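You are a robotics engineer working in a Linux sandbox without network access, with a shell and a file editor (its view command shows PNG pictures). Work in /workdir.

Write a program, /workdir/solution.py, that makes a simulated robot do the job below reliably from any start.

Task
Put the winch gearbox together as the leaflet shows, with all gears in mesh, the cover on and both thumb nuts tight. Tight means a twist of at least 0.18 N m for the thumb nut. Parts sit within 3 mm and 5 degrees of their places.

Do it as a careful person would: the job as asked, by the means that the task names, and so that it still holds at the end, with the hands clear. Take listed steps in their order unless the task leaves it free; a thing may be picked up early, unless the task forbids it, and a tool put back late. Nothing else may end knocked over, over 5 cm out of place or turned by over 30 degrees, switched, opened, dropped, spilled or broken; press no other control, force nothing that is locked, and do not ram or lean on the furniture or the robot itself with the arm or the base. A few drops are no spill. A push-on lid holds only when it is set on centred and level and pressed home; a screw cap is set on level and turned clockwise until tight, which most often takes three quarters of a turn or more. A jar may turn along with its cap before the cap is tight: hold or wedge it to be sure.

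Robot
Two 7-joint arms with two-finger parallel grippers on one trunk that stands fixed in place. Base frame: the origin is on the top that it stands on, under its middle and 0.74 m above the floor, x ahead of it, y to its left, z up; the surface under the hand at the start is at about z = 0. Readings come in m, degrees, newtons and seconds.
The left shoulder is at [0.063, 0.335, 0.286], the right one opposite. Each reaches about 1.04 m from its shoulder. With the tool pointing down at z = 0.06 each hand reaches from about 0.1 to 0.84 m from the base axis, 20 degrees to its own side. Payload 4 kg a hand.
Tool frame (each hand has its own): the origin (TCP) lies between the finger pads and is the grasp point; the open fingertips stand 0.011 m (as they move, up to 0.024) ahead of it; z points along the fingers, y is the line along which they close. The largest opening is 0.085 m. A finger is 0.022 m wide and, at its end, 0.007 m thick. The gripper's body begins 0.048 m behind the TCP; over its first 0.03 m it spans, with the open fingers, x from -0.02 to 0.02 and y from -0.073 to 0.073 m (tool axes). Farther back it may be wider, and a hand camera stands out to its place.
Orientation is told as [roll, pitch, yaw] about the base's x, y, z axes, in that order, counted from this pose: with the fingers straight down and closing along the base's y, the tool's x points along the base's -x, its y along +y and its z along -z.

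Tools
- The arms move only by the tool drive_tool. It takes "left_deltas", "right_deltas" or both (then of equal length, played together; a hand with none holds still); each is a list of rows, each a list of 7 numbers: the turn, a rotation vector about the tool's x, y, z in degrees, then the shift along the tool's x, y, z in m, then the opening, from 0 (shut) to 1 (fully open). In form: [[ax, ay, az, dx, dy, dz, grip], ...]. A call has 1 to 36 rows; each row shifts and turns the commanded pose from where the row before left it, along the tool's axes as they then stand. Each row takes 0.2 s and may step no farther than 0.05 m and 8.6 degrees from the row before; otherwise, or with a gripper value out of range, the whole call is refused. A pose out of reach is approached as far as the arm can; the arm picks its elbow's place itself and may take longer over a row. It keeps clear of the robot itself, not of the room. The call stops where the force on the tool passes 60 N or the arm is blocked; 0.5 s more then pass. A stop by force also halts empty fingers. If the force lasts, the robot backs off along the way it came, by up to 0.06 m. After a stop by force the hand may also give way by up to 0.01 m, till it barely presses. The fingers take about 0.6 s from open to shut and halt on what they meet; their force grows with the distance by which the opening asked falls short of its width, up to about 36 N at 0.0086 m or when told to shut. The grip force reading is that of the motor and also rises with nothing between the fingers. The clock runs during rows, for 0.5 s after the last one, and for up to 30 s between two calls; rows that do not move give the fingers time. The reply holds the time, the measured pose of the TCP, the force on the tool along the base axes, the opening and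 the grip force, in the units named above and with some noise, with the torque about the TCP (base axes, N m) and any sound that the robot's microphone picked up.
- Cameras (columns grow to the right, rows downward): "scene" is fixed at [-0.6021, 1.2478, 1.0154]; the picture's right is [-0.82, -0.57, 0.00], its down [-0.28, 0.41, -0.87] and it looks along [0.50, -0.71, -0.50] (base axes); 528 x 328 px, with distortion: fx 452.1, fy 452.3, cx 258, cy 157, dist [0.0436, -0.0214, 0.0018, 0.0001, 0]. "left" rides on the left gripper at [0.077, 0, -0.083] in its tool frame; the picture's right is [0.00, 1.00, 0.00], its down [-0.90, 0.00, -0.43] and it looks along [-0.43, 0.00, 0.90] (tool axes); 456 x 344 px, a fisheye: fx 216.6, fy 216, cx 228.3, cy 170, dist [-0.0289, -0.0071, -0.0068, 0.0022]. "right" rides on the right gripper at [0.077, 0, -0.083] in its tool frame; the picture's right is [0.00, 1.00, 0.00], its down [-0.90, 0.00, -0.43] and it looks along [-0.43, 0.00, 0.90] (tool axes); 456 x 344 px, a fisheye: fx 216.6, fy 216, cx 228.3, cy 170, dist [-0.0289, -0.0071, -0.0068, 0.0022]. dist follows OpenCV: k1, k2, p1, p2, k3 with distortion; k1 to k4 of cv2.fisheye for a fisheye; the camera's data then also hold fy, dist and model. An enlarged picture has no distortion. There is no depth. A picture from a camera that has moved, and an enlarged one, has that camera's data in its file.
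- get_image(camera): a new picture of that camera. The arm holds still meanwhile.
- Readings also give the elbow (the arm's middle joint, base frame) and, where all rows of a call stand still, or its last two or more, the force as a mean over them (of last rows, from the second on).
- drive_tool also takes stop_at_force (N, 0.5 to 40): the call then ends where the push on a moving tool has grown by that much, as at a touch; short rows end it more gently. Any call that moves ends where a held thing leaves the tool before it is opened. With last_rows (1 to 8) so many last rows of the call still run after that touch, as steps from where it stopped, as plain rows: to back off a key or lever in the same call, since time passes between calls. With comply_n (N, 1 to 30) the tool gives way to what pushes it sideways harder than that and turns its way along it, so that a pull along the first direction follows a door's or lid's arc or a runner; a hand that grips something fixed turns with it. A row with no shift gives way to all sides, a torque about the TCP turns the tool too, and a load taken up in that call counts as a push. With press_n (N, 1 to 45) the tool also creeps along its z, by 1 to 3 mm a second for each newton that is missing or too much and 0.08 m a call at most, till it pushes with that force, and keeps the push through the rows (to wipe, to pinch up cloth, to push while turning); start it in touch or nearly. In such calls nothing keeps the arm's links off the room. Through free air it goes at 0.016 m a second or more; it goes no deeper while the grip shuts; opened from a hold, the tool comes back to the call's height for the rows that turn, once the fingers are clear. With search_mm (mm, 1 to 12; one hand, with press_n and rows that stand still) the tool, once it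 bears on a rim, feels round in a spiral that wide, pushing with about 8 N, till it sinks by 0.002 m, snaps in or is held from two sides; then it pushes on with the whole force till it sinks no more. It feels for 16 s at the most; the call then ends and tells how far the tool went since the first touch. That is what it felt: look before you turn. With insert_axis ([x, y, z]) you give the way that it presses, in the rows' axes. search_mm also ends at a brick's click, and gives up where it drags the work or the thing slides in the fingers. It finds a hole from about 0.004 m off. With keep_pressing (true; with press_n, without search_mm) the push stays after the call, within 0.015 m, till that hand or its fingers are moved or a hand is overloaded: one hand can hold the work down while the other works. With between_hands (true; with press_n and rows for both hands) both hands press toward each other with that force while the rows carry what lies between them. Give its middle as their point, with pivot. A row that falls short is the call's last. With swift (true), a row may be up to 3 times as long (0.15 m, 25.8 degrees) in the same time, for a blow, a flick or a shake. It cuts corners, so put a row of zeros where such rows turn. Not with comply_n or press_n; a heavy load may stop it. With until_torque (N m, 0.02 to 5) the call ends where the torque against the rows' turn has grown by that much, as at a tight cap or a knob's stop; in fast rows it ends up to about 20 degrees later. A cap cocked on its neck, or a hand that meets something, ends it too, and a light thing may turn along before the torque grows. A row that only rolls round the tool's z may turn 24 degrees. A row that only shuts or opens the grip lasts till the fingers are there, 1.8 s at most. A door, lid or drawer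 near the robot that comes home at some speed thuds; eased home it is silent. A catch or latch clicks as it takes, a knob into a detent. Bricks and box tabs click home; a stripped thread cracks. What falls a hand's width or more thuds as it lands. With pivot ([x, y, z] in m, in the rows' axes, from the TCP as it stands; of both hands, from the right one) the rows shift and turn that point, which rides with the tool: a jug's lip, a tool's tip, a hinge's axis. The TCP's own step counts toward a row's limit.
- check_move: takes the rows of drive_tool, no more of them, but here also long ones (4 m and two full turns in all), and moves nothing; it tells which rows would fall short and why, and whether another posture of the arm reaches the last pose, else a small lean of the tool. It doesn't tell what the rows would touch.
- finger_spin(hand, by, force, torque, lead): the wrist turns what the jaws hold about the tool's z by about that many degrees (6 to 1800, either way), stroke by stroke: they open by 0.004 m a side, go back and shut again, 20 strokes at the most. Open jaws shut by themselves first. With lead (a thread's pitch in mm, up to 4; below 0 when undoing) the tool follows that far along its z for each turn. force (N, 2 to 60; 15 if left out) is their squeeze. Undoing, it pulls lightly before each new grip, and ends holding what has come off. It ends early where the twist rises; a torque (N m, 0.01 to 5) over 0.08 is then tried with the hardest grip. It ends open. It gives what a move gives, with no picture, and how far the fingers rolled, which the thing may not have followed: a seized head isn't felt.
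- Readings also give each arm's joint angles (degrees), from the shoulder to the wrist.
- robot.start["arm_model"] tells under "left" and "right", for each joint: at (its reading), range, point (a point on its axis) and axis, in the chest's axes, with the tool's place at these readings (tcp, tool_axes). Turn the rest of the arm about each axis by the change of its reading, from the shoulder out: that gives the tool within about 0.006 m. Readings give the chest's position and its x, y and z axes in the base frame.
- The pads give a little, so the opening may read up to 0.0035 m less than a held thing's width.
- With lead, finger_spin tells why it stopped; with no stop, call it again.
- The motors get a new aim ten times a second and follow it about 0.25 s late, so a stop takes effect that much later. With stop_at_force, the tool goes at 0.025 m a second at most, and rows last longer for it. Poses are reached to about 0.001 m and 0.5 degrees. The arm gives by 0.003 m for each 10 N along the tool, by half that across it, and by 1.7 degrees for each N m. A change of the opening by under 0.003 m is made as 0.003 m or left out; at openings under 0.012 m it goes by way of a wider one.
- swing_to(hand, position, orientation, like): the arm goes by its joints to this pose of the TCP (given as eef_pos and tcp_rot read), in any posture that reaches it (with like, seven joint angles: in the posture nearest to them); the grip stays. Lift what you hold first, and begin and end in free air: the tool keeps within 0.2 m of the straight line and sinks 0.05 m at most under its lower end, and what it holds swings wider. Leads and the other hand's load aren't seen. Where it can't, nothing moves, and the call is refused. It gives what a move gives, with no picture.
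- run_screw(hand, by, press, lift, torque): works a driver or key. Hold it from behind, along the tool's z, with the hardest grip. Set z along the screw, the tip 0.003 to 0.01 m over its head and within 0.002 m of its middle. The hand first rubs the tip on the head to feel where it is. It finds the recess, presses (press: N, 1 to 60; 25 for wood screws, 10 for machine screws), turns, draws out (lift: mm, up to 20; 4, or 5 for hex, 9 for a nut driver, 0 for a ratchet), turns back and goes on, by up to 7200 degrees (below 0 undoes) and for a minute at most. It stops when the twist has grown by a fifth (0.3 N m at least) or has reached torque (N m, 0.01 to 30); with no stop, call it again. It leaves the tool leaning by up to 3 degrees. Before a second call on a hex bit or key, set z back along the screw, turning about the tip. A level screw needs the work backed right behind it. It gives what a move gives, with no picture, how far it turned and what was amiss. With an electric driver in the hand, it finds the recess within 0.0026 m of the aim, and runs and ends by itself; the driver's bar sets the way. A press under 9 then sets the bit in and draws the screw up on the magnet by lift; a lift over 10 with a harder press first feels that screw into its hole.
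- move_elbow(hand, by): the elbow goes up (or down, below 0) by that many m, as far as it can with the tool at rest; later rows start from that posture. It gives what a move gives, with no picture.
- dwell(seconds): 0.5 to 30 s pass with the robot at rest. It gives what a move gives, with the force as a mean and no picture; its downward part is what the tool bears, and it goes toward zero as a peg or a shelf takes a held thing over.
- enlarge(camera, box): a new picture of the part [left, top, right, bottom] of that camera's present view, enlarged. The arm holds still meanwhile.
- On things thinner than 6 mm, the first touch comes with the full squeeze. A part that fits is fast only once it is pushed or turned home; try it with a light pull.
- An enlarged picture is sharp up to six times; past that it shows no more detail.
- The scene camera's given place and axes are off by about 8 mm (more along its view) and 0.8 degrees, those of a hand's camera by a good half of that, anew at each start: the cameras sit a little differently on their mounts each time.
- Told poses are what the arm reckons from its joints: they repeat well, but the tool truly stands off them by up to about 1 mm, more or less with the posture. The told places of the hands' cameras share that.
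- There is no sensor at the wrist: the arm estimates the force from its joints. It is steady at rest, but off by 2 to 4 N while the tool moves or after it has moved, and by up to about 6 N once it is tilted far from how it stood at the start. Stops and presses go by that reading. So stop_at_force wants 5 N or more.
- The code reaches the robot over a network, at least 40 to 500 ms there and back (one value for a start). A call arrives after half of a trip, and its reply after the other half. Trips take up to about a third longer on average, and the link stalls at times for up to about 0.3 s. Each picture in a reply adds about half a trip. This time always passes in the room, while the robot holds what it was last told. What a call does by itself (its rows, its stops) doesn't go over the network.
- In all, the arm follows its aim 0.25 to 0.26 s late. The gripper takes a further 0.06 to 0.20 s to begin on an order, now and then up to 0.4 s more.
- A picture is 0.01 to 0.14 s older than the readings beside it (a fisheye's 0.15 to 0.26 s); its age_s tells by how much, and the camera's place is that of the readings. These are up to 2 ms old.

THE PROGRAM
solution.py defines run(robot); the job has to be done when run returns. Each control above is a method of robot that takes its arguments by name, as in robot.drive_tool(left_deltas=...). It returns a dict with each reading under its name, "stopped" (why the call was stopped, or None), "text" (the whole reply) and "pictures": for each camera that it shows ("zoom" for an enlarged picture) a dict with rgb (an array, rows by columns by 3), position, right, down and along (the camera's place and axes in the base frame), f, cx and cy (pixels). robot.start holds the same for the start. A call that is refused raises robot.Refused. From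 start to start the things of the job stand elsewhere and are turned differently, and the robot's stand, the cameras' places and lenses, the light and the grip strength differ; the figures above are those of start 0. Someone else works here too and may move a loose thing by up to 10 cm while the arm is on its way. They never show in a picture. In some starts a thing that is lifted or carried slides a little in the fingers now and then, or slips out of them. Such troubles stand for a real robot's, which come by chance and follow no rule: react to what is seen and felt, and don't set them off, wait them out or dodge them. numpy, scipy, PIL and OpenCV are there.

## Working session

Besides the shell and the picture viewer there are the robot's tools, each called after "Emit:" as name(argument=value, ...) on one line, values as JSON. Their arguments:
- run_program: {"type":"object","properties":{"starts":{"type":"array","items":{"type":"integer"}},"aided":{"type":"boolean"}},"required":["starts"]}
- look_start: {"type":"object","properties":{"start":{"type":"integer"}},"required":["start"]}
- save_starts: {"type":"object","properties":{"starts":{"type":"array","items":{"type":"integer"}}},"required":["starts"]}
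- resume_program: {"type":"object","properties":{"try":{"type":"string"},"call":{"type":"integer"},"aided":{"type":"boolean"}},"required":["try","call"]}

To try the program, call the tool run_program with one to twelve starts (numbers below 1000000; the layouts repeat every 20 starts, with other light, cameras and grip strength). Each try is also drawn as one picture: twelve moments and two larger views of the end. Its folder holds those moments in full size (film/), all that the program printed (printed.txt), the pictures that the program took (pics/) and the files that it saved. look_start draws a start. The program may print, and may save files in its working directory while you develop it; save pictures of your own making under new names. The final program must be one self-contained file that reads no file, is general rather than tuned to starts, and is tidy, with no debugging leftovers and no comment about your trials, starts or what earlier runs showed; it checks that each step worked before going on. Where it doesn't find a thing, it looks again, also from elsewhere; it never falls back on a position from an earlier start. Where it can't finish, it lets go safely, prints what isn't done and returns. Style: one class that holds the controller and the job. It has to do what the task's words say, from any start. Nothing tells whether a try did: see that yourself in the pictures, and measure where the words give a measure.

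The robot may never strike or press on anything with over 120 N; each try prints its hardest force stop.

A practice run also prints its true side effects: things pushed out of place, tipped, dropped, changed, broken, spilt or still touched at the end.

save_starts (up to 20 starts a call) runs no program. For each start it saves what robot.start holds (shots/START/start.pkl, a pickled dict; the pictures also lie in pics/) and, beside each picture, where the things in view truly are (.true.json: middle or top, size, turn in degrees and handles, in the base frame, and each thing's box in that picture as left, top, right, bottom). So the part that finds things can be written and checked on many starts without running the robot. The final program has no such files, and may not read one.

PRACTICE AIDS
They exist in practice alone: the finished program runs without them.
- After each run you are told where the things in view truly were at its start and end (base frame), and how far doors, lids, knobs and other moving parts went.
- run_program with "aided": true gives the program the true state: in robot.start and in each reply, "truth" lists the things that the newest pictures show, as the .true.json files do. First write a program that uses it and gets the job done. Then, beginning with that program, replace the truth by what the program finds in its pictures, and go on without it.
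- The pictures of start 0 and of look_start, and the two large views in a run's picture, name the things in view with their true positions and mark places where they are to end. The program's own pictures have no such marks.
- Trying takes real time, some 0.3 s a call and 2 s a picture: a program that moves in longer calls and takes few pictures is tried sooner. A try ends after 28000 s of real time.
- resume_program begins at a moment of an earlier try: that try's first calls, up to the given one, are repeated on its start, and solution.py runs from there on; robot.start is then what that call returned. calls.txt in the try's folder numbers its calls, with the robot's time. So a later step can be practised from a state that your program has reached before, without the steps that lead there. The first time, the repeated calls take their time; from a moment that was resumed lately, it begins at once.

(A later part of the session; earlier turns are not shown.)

```bash
cd /workdir && sed -n 1,450p src/main.py
```

```text
"""Puts the winch gearbox together with both arms, guided by the hand cameras.

Each part is known by its edges, which are fitted to enlarged pictures: on the
bench, in the hand and in the case. Poses are 4 x 4 matrices in the base frame.
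Lengths are in metres and angles in radians; only the shapes are drawn up in mm.
"""
import heapq
from contextlib import suppress
from itertools import product
from types import SimpleNamespace as Record

import cv2
import numpy as np

MM = 1e-3
DEG = np.pi / 180
UP = np.array([0.0, 0.0, 1.0])
FLIP = np.diag([1.0, -1.0, -1.0, 1.0])
SIDE = {'left': 1, 'right': -1}
OTHER = {'left': 'right', 'right': 'left'}
OPENING = 0.085     # of the fingers, at the most
TIP = 0.023         # from the TCP to the fingertips
WRIST = 0.31        # from the TCP back to the wrist
BOARD = 0.012       # the top of the board
LEAD = 0.001        # of the studs' thread
CARRY = 0.15        # the lowest TCP height for crossing the bench
POSTURE = [-13, 4, 25, 98, 0, 78, 38]   # the joint angles of a parked arm
SMALL = ('planet', 'sun', 'nut')
TILTS = (0, 14, 28, 42, 56, 72, 90, 108, 126, 144, 162, 180)
# A slack tells how far a fit may shift and turn a shape, along and about x, y and z.
LEVEL = [4 * MM, 4 * MM, 0, 0, 0, 5 * DEG]


def pose(place=(0, 0, 0), turn=(0, 0, 0)):
    """A pose from a position and a rotation matrix or vector."""
    out = np.eye(4)
    out[:3, :3] = turn if np.ndim(turn) == 2 else cv2.Rodrigues(np.array(turn, float))[0]
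    out[:3, 3] = place
    return out


def spin(angle):
    return pose(turn=UP * angle)


def carry(frame, points):
    return np.asarray(points) @ frame[:3, :3].T + frame[:3, 3]


def local(frame, points):
    return (np.asarray(points) - frame[:3, 3]) @ frame[:3, :3]


def unit(vectors):
    return vectors / (np.linalg.norm(vectors, axis=-1, keepdims=True) + 1e-12)


def polar(radius, angle, z=0.0):
    return np.stack(np.broadcast_arrays(radius * np.cos(angle), radius * np.sin(angle), z), -1)


def around(count):
    return np.arange(count) * 2 * np.pi / count


def wrap(angle, period=2 * np.pi):
    return (angle + period / 2) % period - period / 2


def lean(frame):
    """The level rotation vector that takes the vertical to the frame's z."""
    x, y, z = frame[:3, 2]
    return unit(np.array([-y, x, 0.0])) * np.arccos(np.clip(z, -1, 1))


def tilt(frame):
    return np.arccos(np.clip(frame[..., 2, 2], -1, 1))


def heading(frame):
    """Where the frame's x points once its z is set upright."""
    return np.arctan2(frame[..., 1, 0] - frame[..., 0, 1], frame[..., 0, 0] + frame[..., 1, 1])


def pointing_down(place, azimuth, leaning=(0, 0, 0)):
    """A tool pose with its camera on the side of that azimuth."""
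    return pose(place, leaning) @ spin(azimuth) @ FLIP


def doubled(normals):
    """Directions at twice their angle, so that an edge counts with either sign."""
    x, y = normals.T
    return np.stack([x * x - y * y, 2 * x * y], 1).astype(np.float32)


def sample(image, pixels):
    return cv2.remap(image, pixels.astype(np.float32), None, cv2.INTER_LINEAR)


def disc(radius):
    return cv2.getStructuringElement(cv2.MORPH_ELLIPSE, (2 * round(radius) + 1,) * 2)


def draw_shape(step, solids, circles, lines=(), walls=(), grips=(), slab=None, teeth=0, phases=1):
    """A shape from its measures in mm, with the origin under its middle.

    Solids are upright tubes (x, y, inner radius, outer radius, bottom, top), and walls
    names those whose outline shows. Circles are (x, y, radius, z). A grip is (distance
    from the axis, width, bottom, top); the first one is the grip for fitting the part.
    A slab is a plate (half length, half width, top).
    """
    points, tangents, lines = [], [], list(lines)
    if slab:
        corners = np.array(slab) * [[1, 1, 1], [-1, 1, 1], [-1, -1, 1], [1, -1, 1]]
        lines += zip(corners, np.roll(corners, 1, 0))
    for x, y, radius, z in circles:
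        angles = around(max(12, int(2 * np.pi * radius / step)))
        points.append(polar(radius, angles, z) + [x, y, 0])
        tangents.append(polar(1, angles + np.pi / 2))
    for start, end in np.array(lines, float):
        count = max(2, round(np.linalg.norm(end - start) / step))
        points.append(start + np.outer((np.arange(count) + 0.5) / count, end - start))
        tangents.append(np.tile(unit(end - start), (count, 1)))
    points, solids = np.vstack(points) * MM, np.reshape(solids, (-1, 6)) * MM
    return Record(points=points, tangents=np.vstack(tangents), step=step * MM, solids=solids,
                  walls=solids[list(walls)], grips=np.array(grips) * MM, teeth=teeth, phases=phases,
                  slab=slab and np.array(slab) * MM, middle=UP * points[:, 2].max() / 2,
                  radius=np.linalg.norm(points[:, :2], axis=1).max())


def draw_flanks(teeth, r0, w0, r1, w1, z):
    return [(polar(r0, a, z) + polar(side * w0, a + np.pi / 2),
             polar(r1, a, z) + polar(side * w1, a + np.pi / 2))
            for a in around(teeth) for side in (-1, 1)]


def draw_chamfer(radius, z, inward, down):
    """The two circles of a broken corner."""
    return [(0, 0, radius - inward, z), (0, 0, radius, z - down)]


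def draw_gear(teeth, hub, root, tip):
    tips = [polar(tip, a, np.array([2.3, 13.7])) + polar(side * 0.68, a + np.pi / 2)
            for a in around(teeth) for side in (-1, 1)]
    return draw_shape(
        1.2, [(0, 0, 5.2, hub, 16, 27), (0, 0, 5.2, root, 0, 16), (0, 0, 5.2, tip - 1, 1, 15)],
        [*draw_chamfer(hub, 27, 0.55, 0.55), *draw_chamfer(5.3, 27, -0.55, 0.55), (0, 0, hub, 16),
         *draw_chamfer(root, 16, 0.55, 0.55), *draw_chamfer(root, 0, 0.55, -0.55),
         *draw_chamfer(5.25, 0, -0.95, -0.9)],
        tips + [line for z in (0, 16) for line in draw_flanks(teeth, root, 0.45, tip - 0.4, 0.45, z)],
        walls=[0], grips=[(0, 2 * hub, 16, 27), (0, 2 * tip - 1, 0, 16)], teeth=teeth, phases=4)


PINS = [*polar(33.75, around(3))[:, :2], (0, 0)]
STUDS = [(0, 77.5), (0, -77.5)]


def draw_shapes():
    ears = (77.5, -77.5)
    return {
        'planet': draw_gear(15, 11, 15.9, 20.9),
        'sun': draw_gear(12, 9.4, 12.2, 17.25),
        'nut': draw_shape(
            1.0, [(0, 0, 3.3, 14, 5.5, 15), (0, 0, 3.3, 7, 0, 5.5)],
            [*draw_chamfer(13.5, 15, 0.5, 0.5), *draw_chamfer(3.4, 15, -0.6, 0.5), (0, 0, 14, 6),
             (0, 0, 6.9, 0.1), (0, 0, 3.7, 0.1), (0, 0, 7, 5)],
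            walls=[0, 1], grips=[(0, 27.2, 4, 15)]),
        'ring': draw_shape(
            2.0, [(0, 0, 50.5, 61.75, 0, 16)],
            [(0, 0, 61.5, 15.8), (0, 0, 55.8, 15.8), (0, 0, 61.5, 0.2)],
            draw_flanks(42, 50.3, 0.35, 55.3, 0.7, 16), walls=[0],
            grips=[(56, 11.5, -1, 16), (-56, 11.5, -1, 16)], teeth=42, phases=4),
        'cover': draw_shape(
            2.0, [(0, 0, 0, 22, 18, 34), (0, 0, 0, 62, 0, 18)] + [(x, 0, 3.8, 10.4, 13, 18.5) for x in ears],
            [(0, 0, 21.8, 33.8), (0, 0, 22, 18), (0, 0, 61.8, 17.8), (0, 0, 61.8, 0.2)]
            + [(x, 0, *circle) for x in ears for circle in ((3.8, 17.5), (4.8, 18.5), (10.4, 18.5))],
            [((side * 62, y, 18), (side * 72, y, 18)) for side in (1, -1) for y in (9.5, -9.5)],
            walls=[0, 1], grips=[(0, 44, 18, 34)], teeth=2, phases=45),
        'case': draw_shape(
            2.5, [(0, 0, 0, 68, 12, 28), (0, 0, 62.2, 68, 28, 33.7)]
            + [(*pin, 0, 4.85, 28, 53.7) for pin in PINS]
            + [(*stud, 0, *rest) for stud in STUDS for rest in ((8.05, 12, 58), (2.9, 58, 77))],
            [(0, 0, 68.2, 33.5), (0, 0, 64, 33.3), (0, 0, 62.4, 28.2)]
            + [(*pin, 3.5, 53.7) for pin in PINS] + [(*stud, 8, 58) for stud in STUDS],
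            walls=range(2, 10), slab=(80, 100, 12), teeth=1, phases=90),
        'board': draw_shape(5.0, [], [], slab=(135, 370, 12)),
    }


def draw_seat(name, kind, place, z, entry, hover=5, fall=0):
    """A part's place in the case, with its bottom at z.

    The part may first touch at the entry height and is lined up so far (hover) over that.
    Where the fingers cannot follow it all the way, it slides down the rest (fall).
    """
    return Record(name=name, kind=kind, place=np.array([*place, z]) * MM, entry=(entry - z) * MM,
                  hover=(entry + hover - z) * MM, fall=fall * MM, at=None)


def loose_part(kind, at, score, sure=False, atop=False):
    """A part that is yet to be fitted: sure once seen from close by, atop if it lies on another."""
    return Record(kind=kind, at=at, score=score, sure=sure, atop=atop)


class GearboxFitter:
    """The controller of both arms and the job that it does."""

    def __init__(self, robot):
        self.robot = robot
        self.now = robot.start
        self.shapes = draw_shapes()
        self.seats = ([draw_seat('ring gear', 'ring', (0, 0), 28, 34, fall=6)]
                      + [draw_seat(f'planet gear {k + 1}', 'planet', PINS[k], 28, 54) for k in range(3)]
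                      + [draw_seat('sun gear', 'sun', (0, 0), 28, 54), draw_seat('cover', 'cover', (0, 0), 45, 64)]
                      + [draw_seat(f'thumb nut {k + 1}', 'nut', STUDS[k], 69.5, 77, hover=20) for k in range(2)])
        self.lens = robot.start['pictures']
        self.fixing = {hand: np.linalg.inv(self.tool(hand)) @ self.told(self.lens[hand]) for hand in SIDE}
        self.mount = {hand: np.eye(4) for hand in SIDE}
        self.shoulder = {hand: np.add(robot.start['arm_model'][hand]['point'][1], robot.start['chest position'])
                         for hand in SIDE}
        self.grip = {hand: 1.0 for hand in SIDE}
        self.grid = np.dstack(np.mgrid[0:200, -230:230, 0:1]) * 3 * MM
        self.room = np.ones(self.grid.shape[:2], np.float32)
        self.case = self.board = self.bare = self.hold = None
        self.loose, self.failed = [], []
        self.surveys = 0

    # ---------------------------------------------------------------- the job

    def work(self):
        todo = list(self.seats)
        try:
            self.prepare()
            while todo:
                self.fit_in(todo[0])
                if todo[0].kind == 'nut':
                    self.tighten(todo[0])
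                todo.pop(0)
        except (RuntimeError, self.robot.Refused) as trouble:
            print(f'Stopped: {trouble}. Not done: {", ".join(seat.name for seat in todo)}.')
        self.clear_hands()

    def prepare(self):
        """Find the case, learn from it how each camera sits, and take stock."""
        for hand in SIDE:
            self.unwind(hand)
        for _ in range(3):
            views = self.overviews()
            if self.find_case(views) and all(self.calibrate(hand) for hand in SIDE) and self.find_board(views):
                self.take_stock(views)
                return
            self.case = None
        raise RuntimeError('the gear case on its board was not found')

    def fit_in(self, seat):
        """Bring a part to its seat, and see that it sits there."""
        misses = dict.fromkeys(SIDE, 0)
        for _ in range(12):
            hand, part = self.find_part(seat, misses)
            if np.linalg.norm(local(self.case, part.at[:3, 3]) - seat.place) < 4 * MM and self.seated(hand, seat):
                self.forget(part)
                return
            if not self.pick_up(hand, part):
                misses[hand] += 1
                continue
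            if self.held_square():
                misses[hand] += 1
                self.insert(seat)
            if self.hold:
                self.set_down()
            elif self.seated(hand, seat):
                return
            else:
                self.survey()
        raise RuntimeError(f'the {seat.name} could not be put in')

    def find_part(self, seat, misses):
        """A loose part for the seat, seen from close by, and the hand that is to take it."""
        for tries in range(5):
            while part := self.next_part(seat.kind):
                hand = min(SIDE, key=lambda hand: self.effort(hand, part, seat) + 2 * misses[hand])
                self.use(hand)
                found = self.examine(hand, part, tries)
                if found and part.kind == seat.kind:
                    return hand, part
                if not found and not tries and part.score > 0.45:
                    break
            self.survey(seat.kind)
        raise RuntimeError(f'no {seat.name} was found')

    def next_part(self, kind):
        """The likeliest loose part of that kind; one that lies on the work goes before its like."""
        likely = [part for part in self.loose
                  if part.kind == kind or (kind in SMALL and part.kind in SMALL and not part.sure)]
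        return max(likely, default=None, key=lambda part: part.score + part.sure + 0.2 * part.atop
                   if part.kind == kind else 0.4 * min(part.score, 1.1 - part.score))

    def pick_up(self, hand, part):
        shape = self.shapes[part.kind]
        grasp = self.choose(hand, self.grasps(part), part)
        if not grasp:
            return False
        self.grip[hand] = grasp.gap / OPENING
        if not self.travel(hand, grasp.tool @ pose(-0.045 * UP)):
            return False
        view = self.look(hand, carry(part.at, shape.middle), shape.radius + 0.015)
        at, score = self.best(part.kind, [part.at], [view], 5 * MM, [3 * MM] * 2 + [0.3 * MM, 0, 0, 2 * DEG])
        if score < 0.4:
            self.failed.append(grasp.tool)
            self.survey()
            return False
        tool = pose(carry(at, shape.middle) - carry(part.at, shape.middle)) @ grasp.tool
        self.move(hand, tool @ pose(0.7 * MM * UP), stride=4 * MM, stop_at_force=8)
        if np.linalg.norm(self.tool(hand)[:3, 3] - tool[:3, 3]) < 3 * MM:
            self.fingers(hand, 0)
            self.hold = Record(hand=hand, kind=part.kind, grip=grasp.grip, at=np.linalg.inv(self.tool(hand)) @ at)
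        if not self.holding():
            self.failed += [tool, tool @ spin(np.pi)]
            self.let_go(hand, grasp.gap)
            return False
        self.forget(part)
        self.rise(hand)
        if not self.in_hand():
            self.survey()
        return bool(self.hold)

    def insert(self, seat):
        """Lower the held part into its seat and let go; keep hold of it if it will not go in."""
        hand, gap = self.hold.hand, self.hold.grip[1] + 7 * MM
        plan = self.choose(hand, [Record(cost=0, gap=gap, tool=self.setting(seat, azimuth, 2.5 * seat.fall),
                                         azimuth=azimuth) for azimuth in around(36)])
        if not plan or not self.come_over(seat, plan.azimuth):
            return
        twist, nudges = 0.0, 0
        for _ in range(6):
            if not self.line_up(seat, plan.azimuth, twist):
                break
            nudge = pose(polar(MM * (nudges > 1), nudges * 2.4))
            over, goal = (nudge @ self.setting(seat, plan.azimuth, height, twist)
                          for height in (seat.entry + 3 * MM, seat.fall - 1.5 * MM))
            self.move(hand, over, goal, stride=2.5 * MM, stop_at_force=10)
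            short = self.tool(hand)[2, 3] - goal[2, 3] - 1.5 * MM
            if short < max(0.4 * seat.entry, 3.5 * MM) or not self.holding():
                self.let_go(hand, gap)
                return
            if seat.kind in ('planet', 'sun') and short < 0.02:
                twist += 0.3 * 2 * np.pi / self.shapes[seat.kind].teeth
            else:
                nudges += 1
            self.move(hand, pose((seat.hover - seat.fall - short) * UP) @ self.tool(hand), stride=5 * MM)
        self.rise(hand)

    def come_over(self, seat, azimuth):
        """Carry the held part over its seat, and look for the case anew if it has been moved."""
        hand = self.hold.hand
        for _ in range(4):
            self.use(hand)
            height = max(0.088 - seat.place[2], seat.hover)
            arrived = self.travel(hand, self.setting(seat, azimuth, height))
            if not (self.in_hand() and self.held_square()):
                return False
            if arrived and self.check_case(hand, seat, 0.02):
                goal = self.setting(seat, azimuth, height)
                if np.linalg.norm(goal[:3, 3] - self.tool(hand)[:3, 3]) > 4 * MM:
                    self.move(hand, goal)
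                return True
            if arrived:
                self.use(OTHER[hand])
                self.find_case([self.overview(OTHER[hand], self.case[1, 3])])
        self.use(hand)
        return False

    def line_up(self, seat, azimuth, twist):
        """Hold the part just over its seat, by the pictures of both; whether they still show both."""
        hand = self.hold.hand
        for _ in range(3):
            self.move(hand, self.setting(seat, azimuth, seat.hover, twist), stride=0.01)
            if not (self.in_hand() and self.held_square() and self.check_case(hand, seat, 5 * MM)):
                return False
            if np.linalg.norm((self.setting(seat, azimuth, 0, twist) - self.tool(hand))[:2, 3]) < 1.5 * MM:
                break
        return True

    def setting(self, seat, azimuth, height=0.0, twist=0.0):
        """The tool pose near that azimuth that holds the part in mesh, so high over its seat."""
        wanted = azimuth - heading(self.case) + heading(FLIP @ self.hold.at)
        if seat.kind in ('planet', 'sun', 'cover'):
            wanted += wrap(self.mesh(seat) + twist - wanted, 2 * np.pi / self.shapes[seat.kind].teeth)
        return self.case @ pose(seat.place + height * UP, wanted * UP) @ np.linalg.inv(self.hold.at)

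    def mesh(self, seat):
        """The turn in the case at which a gear's teeth, or the cover's ears, go in."""
        if seat.kind == 'cover':
            return np.pi / 2
        teeth, phases = self.shapes[seat.kind].teeth, []
        for mate in self.seats[:1] if seat.kind == 'planet' else self.seats[1:4]:
            pin = (seat if seat.kind == 'planet' else mate).place
            toward = np.arctan2(pin[1], pin[0])
            if seat.kind == 'planet':
                passed = (toward - heading(mate.at)) * self.shapes['ring'].teeth
            else:
                passed = (heading(mate.at) - toward - np.pi) * self.shapes['planet'].teeth
            phases.append(toward * teeth - passed - np.pi)
        return np.angle(np.exp(1j * np.array(phases)).sum()) / teeth

    def seated(self, hand, seat):
        """Look whether a part sits in its seat, and note how the gears stand now."""
        at = self.inspect(hand, seat)
        if at is None:
            return False
        seat.at = pose(seat.place, heading(at) * UP)
        case, shape = self.shapes['case'], self.shapes[seat.kind]
        if seat.kind == 'cover':
            seat.at = pose(seat.place, np.pi / 2 * UP)
            case.points = np.vstack([case.points, carry(seat.at, shape.points)])
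            case.tangents = np.vstack([case.tangents, shape.tangents @ seat.at[:3, :3].T])
        if seat.kind != 'nut':
            solids = shape.solids.copy()
            solids[:, :2] = carry(seat.at, solids[:, :3] * [1, 1, 0])[:, :2]
            solids[:, 4:] += seat.place[2]
            case.solids = np.vstack([case.solids, solids])
        if seat.kind == 'planet':
            view = self.look(hand, carry(self.case, 0.044 * UP), 0.068)
            view.blockers.append((self.case, self.shapes['case'].solids))
            for gear in self.seats[:self.seats.index(seat)]:
                guesses = self.turned(gear.kind, self.case @ gear.at)
                at, _ = self.best(gear.kind, guesses, [view], 0, [0.5 * MM] * 2 + [0, 0, 0, 5 * DEG])
                gear.at = pose(gear.place, (heading(at) - heading(self.case)) * UP)
        return True

    def inspect(self, hand, seat):
        """The pose in the case of a part that sits in its seat, seen from up to three sides."""
        shape = self.shapes[seat.kind]
        for swing in (None, -45 * DEG, 45 * DEG):
            place = carry(self.case, seat.place)
            if swing or np.linalg.norm(self.tool(hand)[:3, 3] - place) > 0.15:
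                self.look_over(hand, place, swing or 0, 0.17)
            if not self.check_case(hand, seat, 0.01):
                continue
            view = self.look(hand, carry(self.case, seat.place + shape.middle), shape.radius + 0.012)
            view.blockers.append((self.case, self.shapes['case'].solids))
            guesses = self.turned(seat.kind, self.case @ pose(seat.place))
            slack = [2 * MM] * 3 + [2 * DEG] * 2 + [5 * DEG]
            at, score = self.best(seat.kind, guesses, [view], (2 * MM, 8 * MM), slack)
            at = np.linalg.inv(self.case) @ at
            off = at[:3, 3] - seat.place
            askew = seat.kind == 'cover' and abs(wrap(heading(at) - np.pi / 2, np.pi)) > 3 * DEG
            placed = np.linalg.norm(off[:2]) < 4 * MM and off[2] < 3.5 * MM and tilt(at) < 5 * DEG and not askew
            if placed and score > 0.5:
                return at
```

```bash
cd /workdir && sed -n 451,900p src/main.py
```

```text
        return None

    def set_down(self):
        """Stand the held part on a free patch of the board or, if the arm gets to none, right below."""
        hand, gap, taken = self.hold.hand, self.hold.grip[1] + 0.012, []
        for _ in range(4):
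            plan = self.choose(hand, self.standings(gap, taken))
            if not plan:
                break
            arrived = self.travel(hand, pose(0.035 * UP) @ plan.tool)
            if not self.in_hand():
                self.survey()
                return
            if arrived:
                at = self.lower(BOARD + plan.drop)
                if self.lowest(self.hold.kind, at) < BOARD + plan.drop + (5 + 10 * len(taken)) * MM:
                    self.loose.append(loose_part(self.hold.kind, at, 1.0, sure=True))
                    self.let_go(hand, gap)
                    return
                taken.append(at[:3, 3])
                self.rise(hand)
        self.lower(0)
        self.let_go(hand, gap)
        self.survey()

    def lower(self, z):
        """Bring the held part's underside down to that height, or until it touches; its pose then."""
        hand = self.hold.hand
        way = z - self.lowest(self.hold.kind, self.tool(hand) @ self.hold.at)
        self.move(hand, pose(way * UP) @ self.tool(hand), stride=2 * MM, stop_at_force=8)
        return self.tool(hand) @ self.hold.at

    def tighten(self, seat):
        """Spin a thumb nut down its stud, until it is tight on the cover."""
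        place = carry(self.case, seat.place)
        hand = min(SIDE, key=lambda hand: abs(np.linalg.norm(place[:2] - self.shoulder[hand][:2]) - 0.43))
        _, width, low, _ = self.shapes['nut'].grips[0]
        gap, tight = width + 9 * MM, False
        self.use(hand)
        for _ in range(6):
            at = self.inspect(hand, seat)
            if at is None:
                self.survey()
                continue
            play = np.clip(at[2, 3] - seat.place[2] + 6 * MM, 0, 6 * MM)
            if tight and play < 4 * MM:
                return
            place = carry(self.case, at[:3, 3]) + (low + 2.5 * MM + TIP) * UP
            start = pointing_down(place, self.bearing(hand, pose(place)) + 120 * DEG)
            self.grip[hand] = gap / OPENING
            self.travel(hand, pose(0.02 * UP) @ start)
            self.move(hand, start, stride=2.5 * MM, stop_at_force=8)
            if self.tool(hand)[2, 3] - place[2] < 3 * MM:
                for _ in range(round(1.5 * play / LEAD)):
                    start = self.stroke(hand, start, gap, width - 3 * MM)
                tight = self.twist_home(hand) and self.press_round(hand, start)
            self.let_go(hand, gap)
        raise RuntimeError(f'the {seat.name} did not come tight')

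    def stroke(self, hand, start, wide, shut):
        """Give the nut two thirds of a turn in a light grip, and turn back; where the next stroke starts."""
        self.fingers(hand, shut)
        self.drive(hand, [[0, 0, 24, 0, 0, LEAD / 15]] * 10, until_torque=0.5)
        turned = (heading(start @ FLIP) - heading(self.tool(hand) @ FLIP) + 0.5) % (2 * np.pi) - 0.5
        self.grip[hand] = wide / OPENING
        self.drive(hand, [[0] * 6] + [[0, 0, -turned / DEG / 11, 0, 0, 0]] * 11)
        start = pose(-LEAD * turned / (2 * np.pi) * UP) @ start
        if np.linalg.norm((self.tool(hand) - start)[:3, 3]) > 0.7 * MM:
            self.move(hand, start)
        return start

    def twist_home(self, hand):
        """Turn the nut on in the hardest grip; whether it has twice withstood the twist that is asked."""
        withstood = 0
        for _ in range(9):
            self.now = self.robot.finger_spin(hand=hand, by=90, force=60, lead=LEAD / MM, torque=0.2)
            withstood += 'rose to the torque' in (self.now['stopped'] or '')
            if withstood == 2:
                return True
        return False

    def press_round(self, hand, start):
        """Turn the nut with the shut fingertips pressed on its top, which bites better than a weak grip."""
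        self.move(hand, pose(0.013 * UP) @ start)
        self.fingers(hand, 0)
        turned = self.drive(hand, [[0] * 6] * 8 + [[0, 0, 6, 0, 0, 0]] * 12, press_n=40)
        pressed = self.now[hand + '_wrist_force'][2] > 30
        self.drive(hand, [[0, 0, 0, 0, 0, -5 * MM]] * 5)
        return turned and pressed

    def clear_hands(self):
        if self.hold:
            self.set_down()
        for hand in SIDE:
            self.park(hand)

    # ---------------------------------------------------------------- finding things

    def overviews(self, bands=(0.17, 0.42)):
        """Both halves of the bench from above, each time from a slightly different place."""
        spread = 0.26 + 0.05 * np.sin(2.0 * self.surveys)
        self.surveys += 1
        for hand in SIDE:
            self.park(hand)
        return [self.overview(hand, SIDE[hand] * spread, bands) for hand in SIDE]

    def overview(self, hand, y, bands=(0.17, 0.42)):
        """A view down on the bench, joined from tiles in bands that lie so far ahead."""
        self.travel(hand, pointing_down((0.31, y, 0.45), 0))
        tiles = [self.picture(hand, (x, y + aside, 0), 0.145) for aside in (-0.1, 0.1, -0.3, 0.3) for x in bands]
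        self.park(hand)
        return self.mosaic(hand, tiles, y, min(bands) - 0.14)

    def survey(self, sought=None):
        """Take stock anew; a part that is sought may have rolled right up to the robot."""
        views = self.overviews((0.17, 0.42, 0.08)) if sought else self.overviews()
        self.find_case(views)
        self.take_stock(views, sought)

    def find_case(self, views):
        if self.case is None:
            guesses = self.turned('case', np.eye(4))
        else:
            guesses = [spin(heading(self.case) + angle * DEG) for angle in range(-60, 61, 4)]
        found = [self.best('case', [pose((*spot[:2], BOARD)) @ guess for guess in guesses], [view], 0.02, LEVEL)
                 for view in views for spot in self.circles(view, 0.068, 0.045)]
        at, score = max(found, key=lambda one: one[1])
        if score > 0.35:
            self.case = at
        return score > 0.35

    def check_case(self, hand, seat, span):
        """Measure the case past the part that is on its way to a seat; whether it is still about there."""
        views = [self.look(hand, carry(self.case, 0.03 * UP), 0.12)]
        if self.hold and seat.kind == 'nut':
            views.append(self.look(hand, carry(self.case, seat.place), 0.022))
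        part = self.tool(hand) @ self.hold.at if self.hold else self.case @ pose(seat.place, np.pi / 2 * UP)
        for view in views:
            view.blockers.append((part, self.shapes[seat.kind].solids))
        at, score = self.best('case', [self.case @ spin(a * DEG) for a in (-3, 0, 3)], views, span, LEVEL)
        if score > 0.42:
            self.case = at
        return score > 0.42

    def calibrate(self, hand):
        """Fit the camera's seat on its mount to views of the case from several sides."""
        self.use(hand)
        middle, views = carry(self.case, 0.03 * UP), []
        for swing, z, out in ((-70, 0.22, 0), (0, 0.17, -0.03), (70, 0.22, 0), (60, 0.28, 0.11)):
            self.look_over(hand, middle, SIDE[hand] * swing * DEG, z, out)
            views.append(self.look(hand, middle, 0.125))
        guesses = [self.case @ spin(angle * DEG) for angle in (-3, 0, 3, 177, 180, 183)]
        slack = [5 * MM] * 3 + [DEG, DEG, 3 * DEG]
        alone = [self.best('case', guesses, [view], (0.025, 0.015), slack)[0] for view in views]
        at = pose((*alone[1][:2, 3], BOARD), heading(alone[1]) * UP)
        alone = [one @ spin(np.pi * (one[:3, 0] @ at[:3, 0] < 0)) for one in alone]
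        matches = [self.match('case', one, view, MM) for one, view in zip(alone, views)]
        slack = [0.02, 0.02, 0, 0, 0, 2 * DEG, 5 * MM, 5 * MM, 8 * MM] + [0.6 * DEG] * 3
        for reach in (0.02, 0.005, 0.002):
            at = self.adjust(at, views, matches, reach, slack, np.zeros(12))
        at = self.fit('case', at, views, slack)
        # Only the three planet pins tell the case from one that is turned half round.
        at = max(at, at @ spin(np.pi), key=lambda one: self.score('case', one, views))
        at = self.fit('case', at, views, slack)
        if min(self.score('case', at, [view]) for view in views) < 0.5:
            self.mount[hand] = np.eye(4)
            return False
        self.case = at
        return True

    def find_board(self, views):
        guesses = [pose(-BOARD * UP) @ self.case @ spin(angle * DEG) for angle in range(-8, 9)]
        self.board, score = self.best('board', guesses, views, 0.15, LEVEL)
        return score > 0.3

    def take_stock(self, views, sought=None):
        """Map the bench and list the loose parts; what is short or sought may have fallen over, or on the work."""
        wanted = [seat.kind for seat in self.seats if seat.at is None]
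        self.loose = []
        for seat in self.seats:
            if seat.at is None and seat.kind not in SMALL:
                self.list_large(seat, views)
        large = [('case', self.case)] + [(part.kind, part.at) for part in self.loose]
        self.bare = np.any([self.bare_floor(view) for view in views], 0)
        for kind, at in large:
            self.claim(kind, at)
        apart, on_top, found = [], [], []
        for view in views:
            for spot in self.tangles(view) + self.circles(view, 0.0137, 0.025) + self.blots(view):
                floor = self.floor(view, spot, large + [('board', self.board)])
                alone = sample(np.float32(self.bare), self.cells(spot + polar(0.033, around(24)))[None]).mean()
                if min(self.distance(kind, local(at, [spot]))[0] for kind, at in large) < 0.012:
                    on_top.append((view, spot, floor, 0.5))
                elif alone > (0.35 if sought else 0.55):
                    apart.append((view, spot, floor, alone))
        for spots, tilts in ((apart, (0, 28)), (apart, (72, 116, 180)), (on_top, (0, 28, 72, 116, 180))):
            clear = [part.kind for part in self.distinct(found) if part.score > 0.33]
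            kinds = [kind for kind in SMALL if kind == sought or clear.count(kind) < wanted.count(kind)]
            found += self.small_parts(spots, kinds, tilts)
        self.loose += self.distinct(found)

    def floor(self, view, spot, things):
        """The height at which the line of sight through a spot meets one of some things, or else the bench."""
        heights = np.arange(0.1, 0, -MM)
        sight = self.on_plane(view, self.project(view, spot)[0], heights[:, None])
        hit = np.any([self.distance(kind, local(at, sight)) < MM / 2 for kind, at in things], 0)
        return heights[hit].max(initial=0)

    def list_large(self, seat, views):
        """Add the ring gear or the cover to the loose parts, from the bench or else from on the case."""
        found = [self.recognise(seat.kind, [view], spot, (0,), (0.012, 0.012))
                 for view in views for spot in self.circles(view, 0.0617, 0.025)]
        if max(score for _, score in found) < 0.65:
            middle = carry(self.case, seat.place + self.shapes[seat.kind].middle)
            found += [self.recognise(seat.kind, views, middle + rise * UP, (0, 12, 24), 0.05)
                      for rise in np.arange(4) * 0.012]
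        at, score = max(found, key=lambda one: one[1])
        if score > 0.3:
            self.loose.append(loose_part(seat.kind, at, score))

    def small_parts(self, spots, kinds, tilts):
        """The parts that the spots may be."""
        found = []
        for (view, spot, floor, trust), kind in product(spots, kinds):
            middle = self.shapes[kind].middle
            if self.coloured_like(kind, view, spot):
                point = self.on_plane(view, self.project(view, spot)[0], floor + middle[2])
                at, score = self.recognise(kind, [view], point, tilts, 0.012, MM)
                if self.coloured_like(kind, view, carry(at, middle)):
                    found.append(loose_part(kind, at, score * (0.8 if kind == 'planet' else trust), atop=floor > 0.03))
        return found

    def coloured_like(self, kind, view, spot):
        """Whether a spot has some dark in it, and brass just if a planet is meant."""
        rings = spot + polar(np.arange(1, 31, 2)[:, None] * MM, around(36))
        colours = sample(view.image, self.project(view, rings)[0])
        dark = colours[:8].mean(2).min() < np.median(colours[-2:]) - 0.6
        brass = np.percentile(colours[:7, :, 1] - colours[:7, :, 2], 85) > 0.37
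        return dark and brass == (kind == 'planet')

    def distinct(self, found):
        """The likeliest of the parts that were found at each place, without those in their seats."""
        parts = []
        for part in sorted(found, key=lambda part: -part.score):
            known = [self.case @ seat.at for seat in self.seats if seat.at is not None and seat.kind in SMALL]
            known += [other.at for other in parts]
            if part.score > 0.15 and all(np.linalg.norm((part.at - at)[:2, 3]) > 0.02 for at in known):
                parts.append(part)
        return parts

    def bare_floor(self, view):
        """Which cells of the bench show the colour of the mat or, on the board, that of the board."""
        pixels, _ = self.project(view, self.grid)
        colour = cv2.blur(sample(view.image, pixels), (2, 2))
        seen = colour.min(2) > 2.9
        shade = colour.mean(2)
        tint = colour - shade[..., None]
        out = self.distance('board', local(self.board, self.grid.reshape(-1, 3) - UP)).reshape(seen.shape)
        bare = np.zeros_like(seen)
        for swatch, where in (((out > 0.02) & (out < 0.1), out > -0.012), (out < -0.01, out < 0.015)):
            if (swatch & seen).any():
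                off = np.linalg.norm(tint - np.median(tint[swatch & seen], 0), axis=2)
                bare |= where & seen & (off < 0.1) & (np.abs(shade - np.median(shade[swatch & seen])) < 0.8)
        return bare

    def claim(self, kind, at):
        """Strike a known thing from the map, and work out how far each cell lies from the rest."""
        points = local(at, (self.grid + (at[2, 3] + 0.01) * UP).reshape(-1, 3))
        self.bare |= self.distance(kind, points).reshape(self.bare.shape) < (0.02 if kind == 'case' else 0.011)
        clutter = cv2.morphologyEx(np.uint8(~self.bare), cv2.MORPH_OPEN, disc(2))
        outside, inside = (cv2.distanceTransform(mask, cv2.DIST_L2, 3) for mask in (1 - clutter, clutter))
        self.room = (outside - inside) * 3 * MM

    def circles(self, view, radius, z):
        """Where a view from above shows circles of about that radius."""
        field = cv2.GaussianBlur(cv2.pyrDown(view.field), (0, 0), 1.2)
        size = radius * view.f / (self.camera(view)[2, 3] - z) / 2
        kernel = np.zeros((2 * round(size) + 3,) * 2 + (2,), np.float32)
        rim = polar(1, around(200))[:, :2]
        kernel[tuple(np.round(size * rim[:, ::-1] + len(kernel) // 2).astype(int).T)] = doubled(rim)
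        strength = sum(cv2.filter2D(field[..., k], -1, kernel[..., k], borderType=cv2.BORDER_CONSTANT) for k in (0, 1))
        return self.peaks(view, strength, 3, 25, 0.4 * strength.max(), z)

    def tangles(self, view):
        """Where a view from above shows a small knot of edges in all directions."""
        field = cv2.pyrDown(view.field)
        spread = cv2.GaussianBlur(np.linalg.norm(field, axis=2), (0, 0), 6.5)
        strength = spread - np.linalg.norm(cv2.GaussianBlur(field, (0, 0), 6.5), axis=2)
        strength[strength < cv2.dilate(strength, disc(6))] = 0
        return self.peaks(view, strength, 60, 15, np.median(spread) + 0.15, 0.02)

    def blots(self, view):
        """Where a view from above shows a small dark patch."""
        shade = cv2.pyrDown(view.image).mean(2).clip(3)
        strength = cv2.GaussianBlur(shade, (0, 0), 18) - cv2.GaussianBlur(shade, (0, 0), 6)
        strength[strength < cv2.dilate(strength, disc(6))] = 0
        return self.peaks(view, strength, 20, 15, 0.35, 0.02)

    def peaks(self, view, strength, count, spacing, least, z):
        spots = []
        for _ in range(count):
            _, value, _, pixel = cv2.minMaxLoc(strength)
            if value > least:
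                cv2.circle(strength, pixel, spacing, -1, -1)
                spots.append(self.on_plane(view, 2 * np.array(pixel), z))
        return spots

    def examine(self, hand, part, tries):
        """Look at a loose part from two sides, others at each try, to learn what it is and how it lies."""
        middle, views = carry(part.at, self.shapes[part.kind].middle), []
        for side in (-1, 1):
            self.look_over(hand, middle, (side * 50 + 20 * np.sin(2 * tries)) * DEG, 0.23, 0.02)
            views.append(self.look(hand, middle, self.shapes[part.kind].radius + 0.03))
        kind, at, score = part.kind, part.at, 0.0
        trials = [(kind, (0, 7, 14, 21)), (kind, TILTS[2:4])]
        if kind in SMALL:
            trials = [(kind, TILTS[:3]), *product(SMALL, (TILTS[:7], TILTS[7:]))]
        for k, (other, tilts) in enumerate(trials):
            if k == 1 and score > 0.72:
                break
            fits = [self.recognise(other, views, middle, tilts, (0.018, 0.018))]
            if other in SMALL and fits[0][1] > 0.25:
                fits += self.both_faces(other, fits[0][0], views)
            for found, better in fits:
                if better > score and self.plausible(other, found):
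                    kind, at, score = other, found, better
        least = (0.63 if kind == 'nut' else 0.55) - 0.025 * tries if kind in SMALL else 0.45
        if score < least:
            self.forget(part)
            return False
        if tilt(at) < 5 * DEG:
            z = min((0, BOARD), key=lambda z: abs(z - at[2, 3]))
            if abs(z - at[2, 3]) < 3 * MM:
                at = self.fit(kind, pose((*at[:2, 3], z), heading(at) * UP), views, LEVEL)
        part.kind, part.at, part.score, part.sure = kind, at, score, True
        self.claim(kind, at)
        return True

    def plausible(self, kind, at):
        """Whether a loose part can lie like that: on the bench or on the work, and not in a taken seat."""
        inside = -self.distance('board', local(self.board, [at[:3, 3] - UP]))[0]
        floor = BOARD * (inside > self.shapes[kind].radius)
        middle = self.shapes[kind].middle
        taken = any(np.linalg.norm(carry(self.case, seat.place + middle) - carry(at, middle)) < 0.015
                    for seat in self.seats if seat.at is not None and seat.kind in SMALL)
        ceiling = 0.11 if inside > 0 else BOARD * (inside > -self.shapes[kind].radius) + 5 * MM
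        return floor - 3.5 * MM < self.lowest(kind, at) < ceiling and not taken

    def forget(self, part):
        self.loose = [other for other in self.loose if other is not part]

    def holding(self):
        """Whether the fingers are still kept apart by the part."""
        if self.hold and not -5 * MM < self.now[self.hold.hand + '_finger_gap'] - self.hold.grip[1] < 3 * MM:
            self.hold = None
        return bool(self.hold)

    def in_hand(self):
        """Measure how the part sits in the fingers; whether it is still there."""
        if not self.holding():
            return False
        hold, shape = self.hold, self.shapes[self.hold.kind]
        tool = self.tool(hold.hand)
        at = tool @ hold.at
        views = [self.look(hold.hand, carry(at, shape.middle), shape.radius + 0.01)]
        views += [self.look(hold.hand, carry(at, (x, y, top)), 0.022) for x, y, *_, top in shape.solids if x]
        pads = tool @ pose((TIP - 5 * MM) * UP)
        slack = [4 * MM, MM, 2 * MM, 2 * DEG, 5 * DEG, 5 * DEG]

        def swung(about, angles):
            return [pads @ pose(turn=np.multiply(about, angle * DEG)) @ np.linalg.inv(pads) @ at for angle in angles]

        sags = swung((1, 0, 0), (-8, -4, 0, 4, 8) if hold.kind == 'ring' else [0])
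        found, score = self.best(hold.kind, sags, views, 3 * MM, slack, pads)
        if score < 0.45:
            guesses = [guess for one in swung((0, 1, 0), range(-40, 41, 10)) for guess in self.turned(hold.kind, one)]
            other, better = self.best(hold.kind, guesses, views, (0.01, 0.008), slack, pads)
            found, score = (other, better) if better > score + 0.1 else (found, score)
        if not self.holding():
            return False
        if score > 0.35:
            hold.at = np.linalg.inv(tool) @ found
        return True

    def held_square(self):
        """Whether the part is held by its proper grip, along the fingers."""
        proper = self.hold.grip[1] == self.shapes[self.hold.kind].grips[0][1]
        return proper and tilt(FLIP @ self.hold.at) < 15 * DEG

    # ---------------------------------------------------------------- pictures

    @staticmethod
    def told(picture):
        u, _, vt = np.linalg.svd(np.stack([picture['right'], picture['down'], picture['along']], 1))
        return pose(picture['position'], u @ vt)

    def picture(self, hand, middle, radius):
        """An enlarged picture of a round patch."""
        lens, camera = self.lens[hand], self.tool(hand) @ self.fixing[hand] @ self.mount[hand]
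        rays = unit(local(camera, middle + polar(radius, around(16))))
        angle = np.arccos(rays[:, 2:])
        bent = angle * np.polyval([*lens['dist'][::-1], 1], np.minimum(angle, 1.3) ** 2)
        pixels = unit(rays[:, :2]) * bent * [lens['f'], lens['fy']] + [lens['cx'], lens['cy']]
        size = np.array(lens['rgb'].shape[1::-1])
        low = np.clip(pixels.min(0), 0, size - 24)
        high = np.clip(pixels.max(0), low + 24, size)
        self.now = {**self.now, **self.robot.enlarge(camera=hand, box=[int(edge) for edge in (*low, *high)])}
        return self.now['pictures']['zoom']

    def look(self, hand, middle, radius):
        picture = self.picture(hand, middle, radius)
        view = self.view(hand, self.told(picture), np.log(picture['rgb'].astype(np.float32) + 20),
                         picture['f'], (picture['cx'], picture['cy']))
        half = self.now[hand + '_finger_gap'] / 2
        fingers = [(x, side * (half + out), 0, radius, -0.08, z) for side in (-1, 1) for x in (-0.007, 0, 0.007)
                   for out, radius, z in ((0.004, 0.0055, TIP), (0.012, 0.009, -0.005), (0.022, 0.013, -0.025))]
        view.blockers.append((self.tool(hand), np.array(fingers)))
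        return view

    def look_over(self, hand, point, swing, z, out=0.0):
        """Bring the camera over a point, on the side that lies so far round from straight out."""
        azimuth = self.bearing(hand, pose(point)) + swing
        place = np.array([*point[:2], z]) + polar(out, azimuth)
        place[0] = max(place[0], 0.2)
        tools = [pointing_down(place + rise * UP, azimuth) for rise in np.arange(0, 0.2, 0.02)]
        clear = [tool for tool in tools if self.clear_aloft(hand, tool)]
        self.travel(hand, (clear or tools[-1:])[0])

    def mosaic(self, hand, tiles, y, nearest, size=0.7 * MM):
        """Join enlarged pictures taken from one place into a view straight down."""
        told = self.told(tiles[0])
        down = pointing_down(told[:3, 3], -np.pi / 2)
        f, centre = told[2, 3] / size, np.array([y + 0.43 - told[1, 3], 0.58 - told[0, 3]]) / size
        extent = (round(0.86 / size), round((0.58 - nearest) / size))
        total = np.zeros((*extent[::-1], 4), np.float32)
        for tile in tiles:
            lens = np.array([[tile['f'], 0, tile['cx']], [0, tile['f'], tile['cy']], [0, 0, 1]])
            warp = (np.array([[f, 0, centre[0]], [0, f, centre[1]], [0, 0, 1]])
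                    @ down[:3, :3].T @ self.told(tile)[:3, :3] @ np.linalg.inv(lens))
            fades = [np.minimum(np.arange(n), np.arange(n)[::-1]).clip(0, 40) / 40 for n in tile['rgb'].shape[:2]]
            weight = np.outer(*fades)[..., None].astype(np.float32) ** 2
            image = np.log(tile['rgb'].astype(np.float32) + 20)
            patch = cv2.warpPerspective(np.dstack([image * weight, weight]), warp, extent)
            shared = (patch[::4, ::4, 3] > 0.1) & (total[::4, ::4, 3] > 0.1)
            if shared.any():
                old, new = total[::4, ::4][shared], patch[::4, ::4][shared]
                patch[..., :3] += np.median(old[:, :3] / old[:, 3:] - new[:, :3] / new[:, 3:], 0) * patch[..., 3:]
            total += patch
        view = self.view(hand, told, total[..., :3] / (total[..., 3:] + 1e-9), f, centre)
        view.swivel = np.linalg.inv(told) @ down
```

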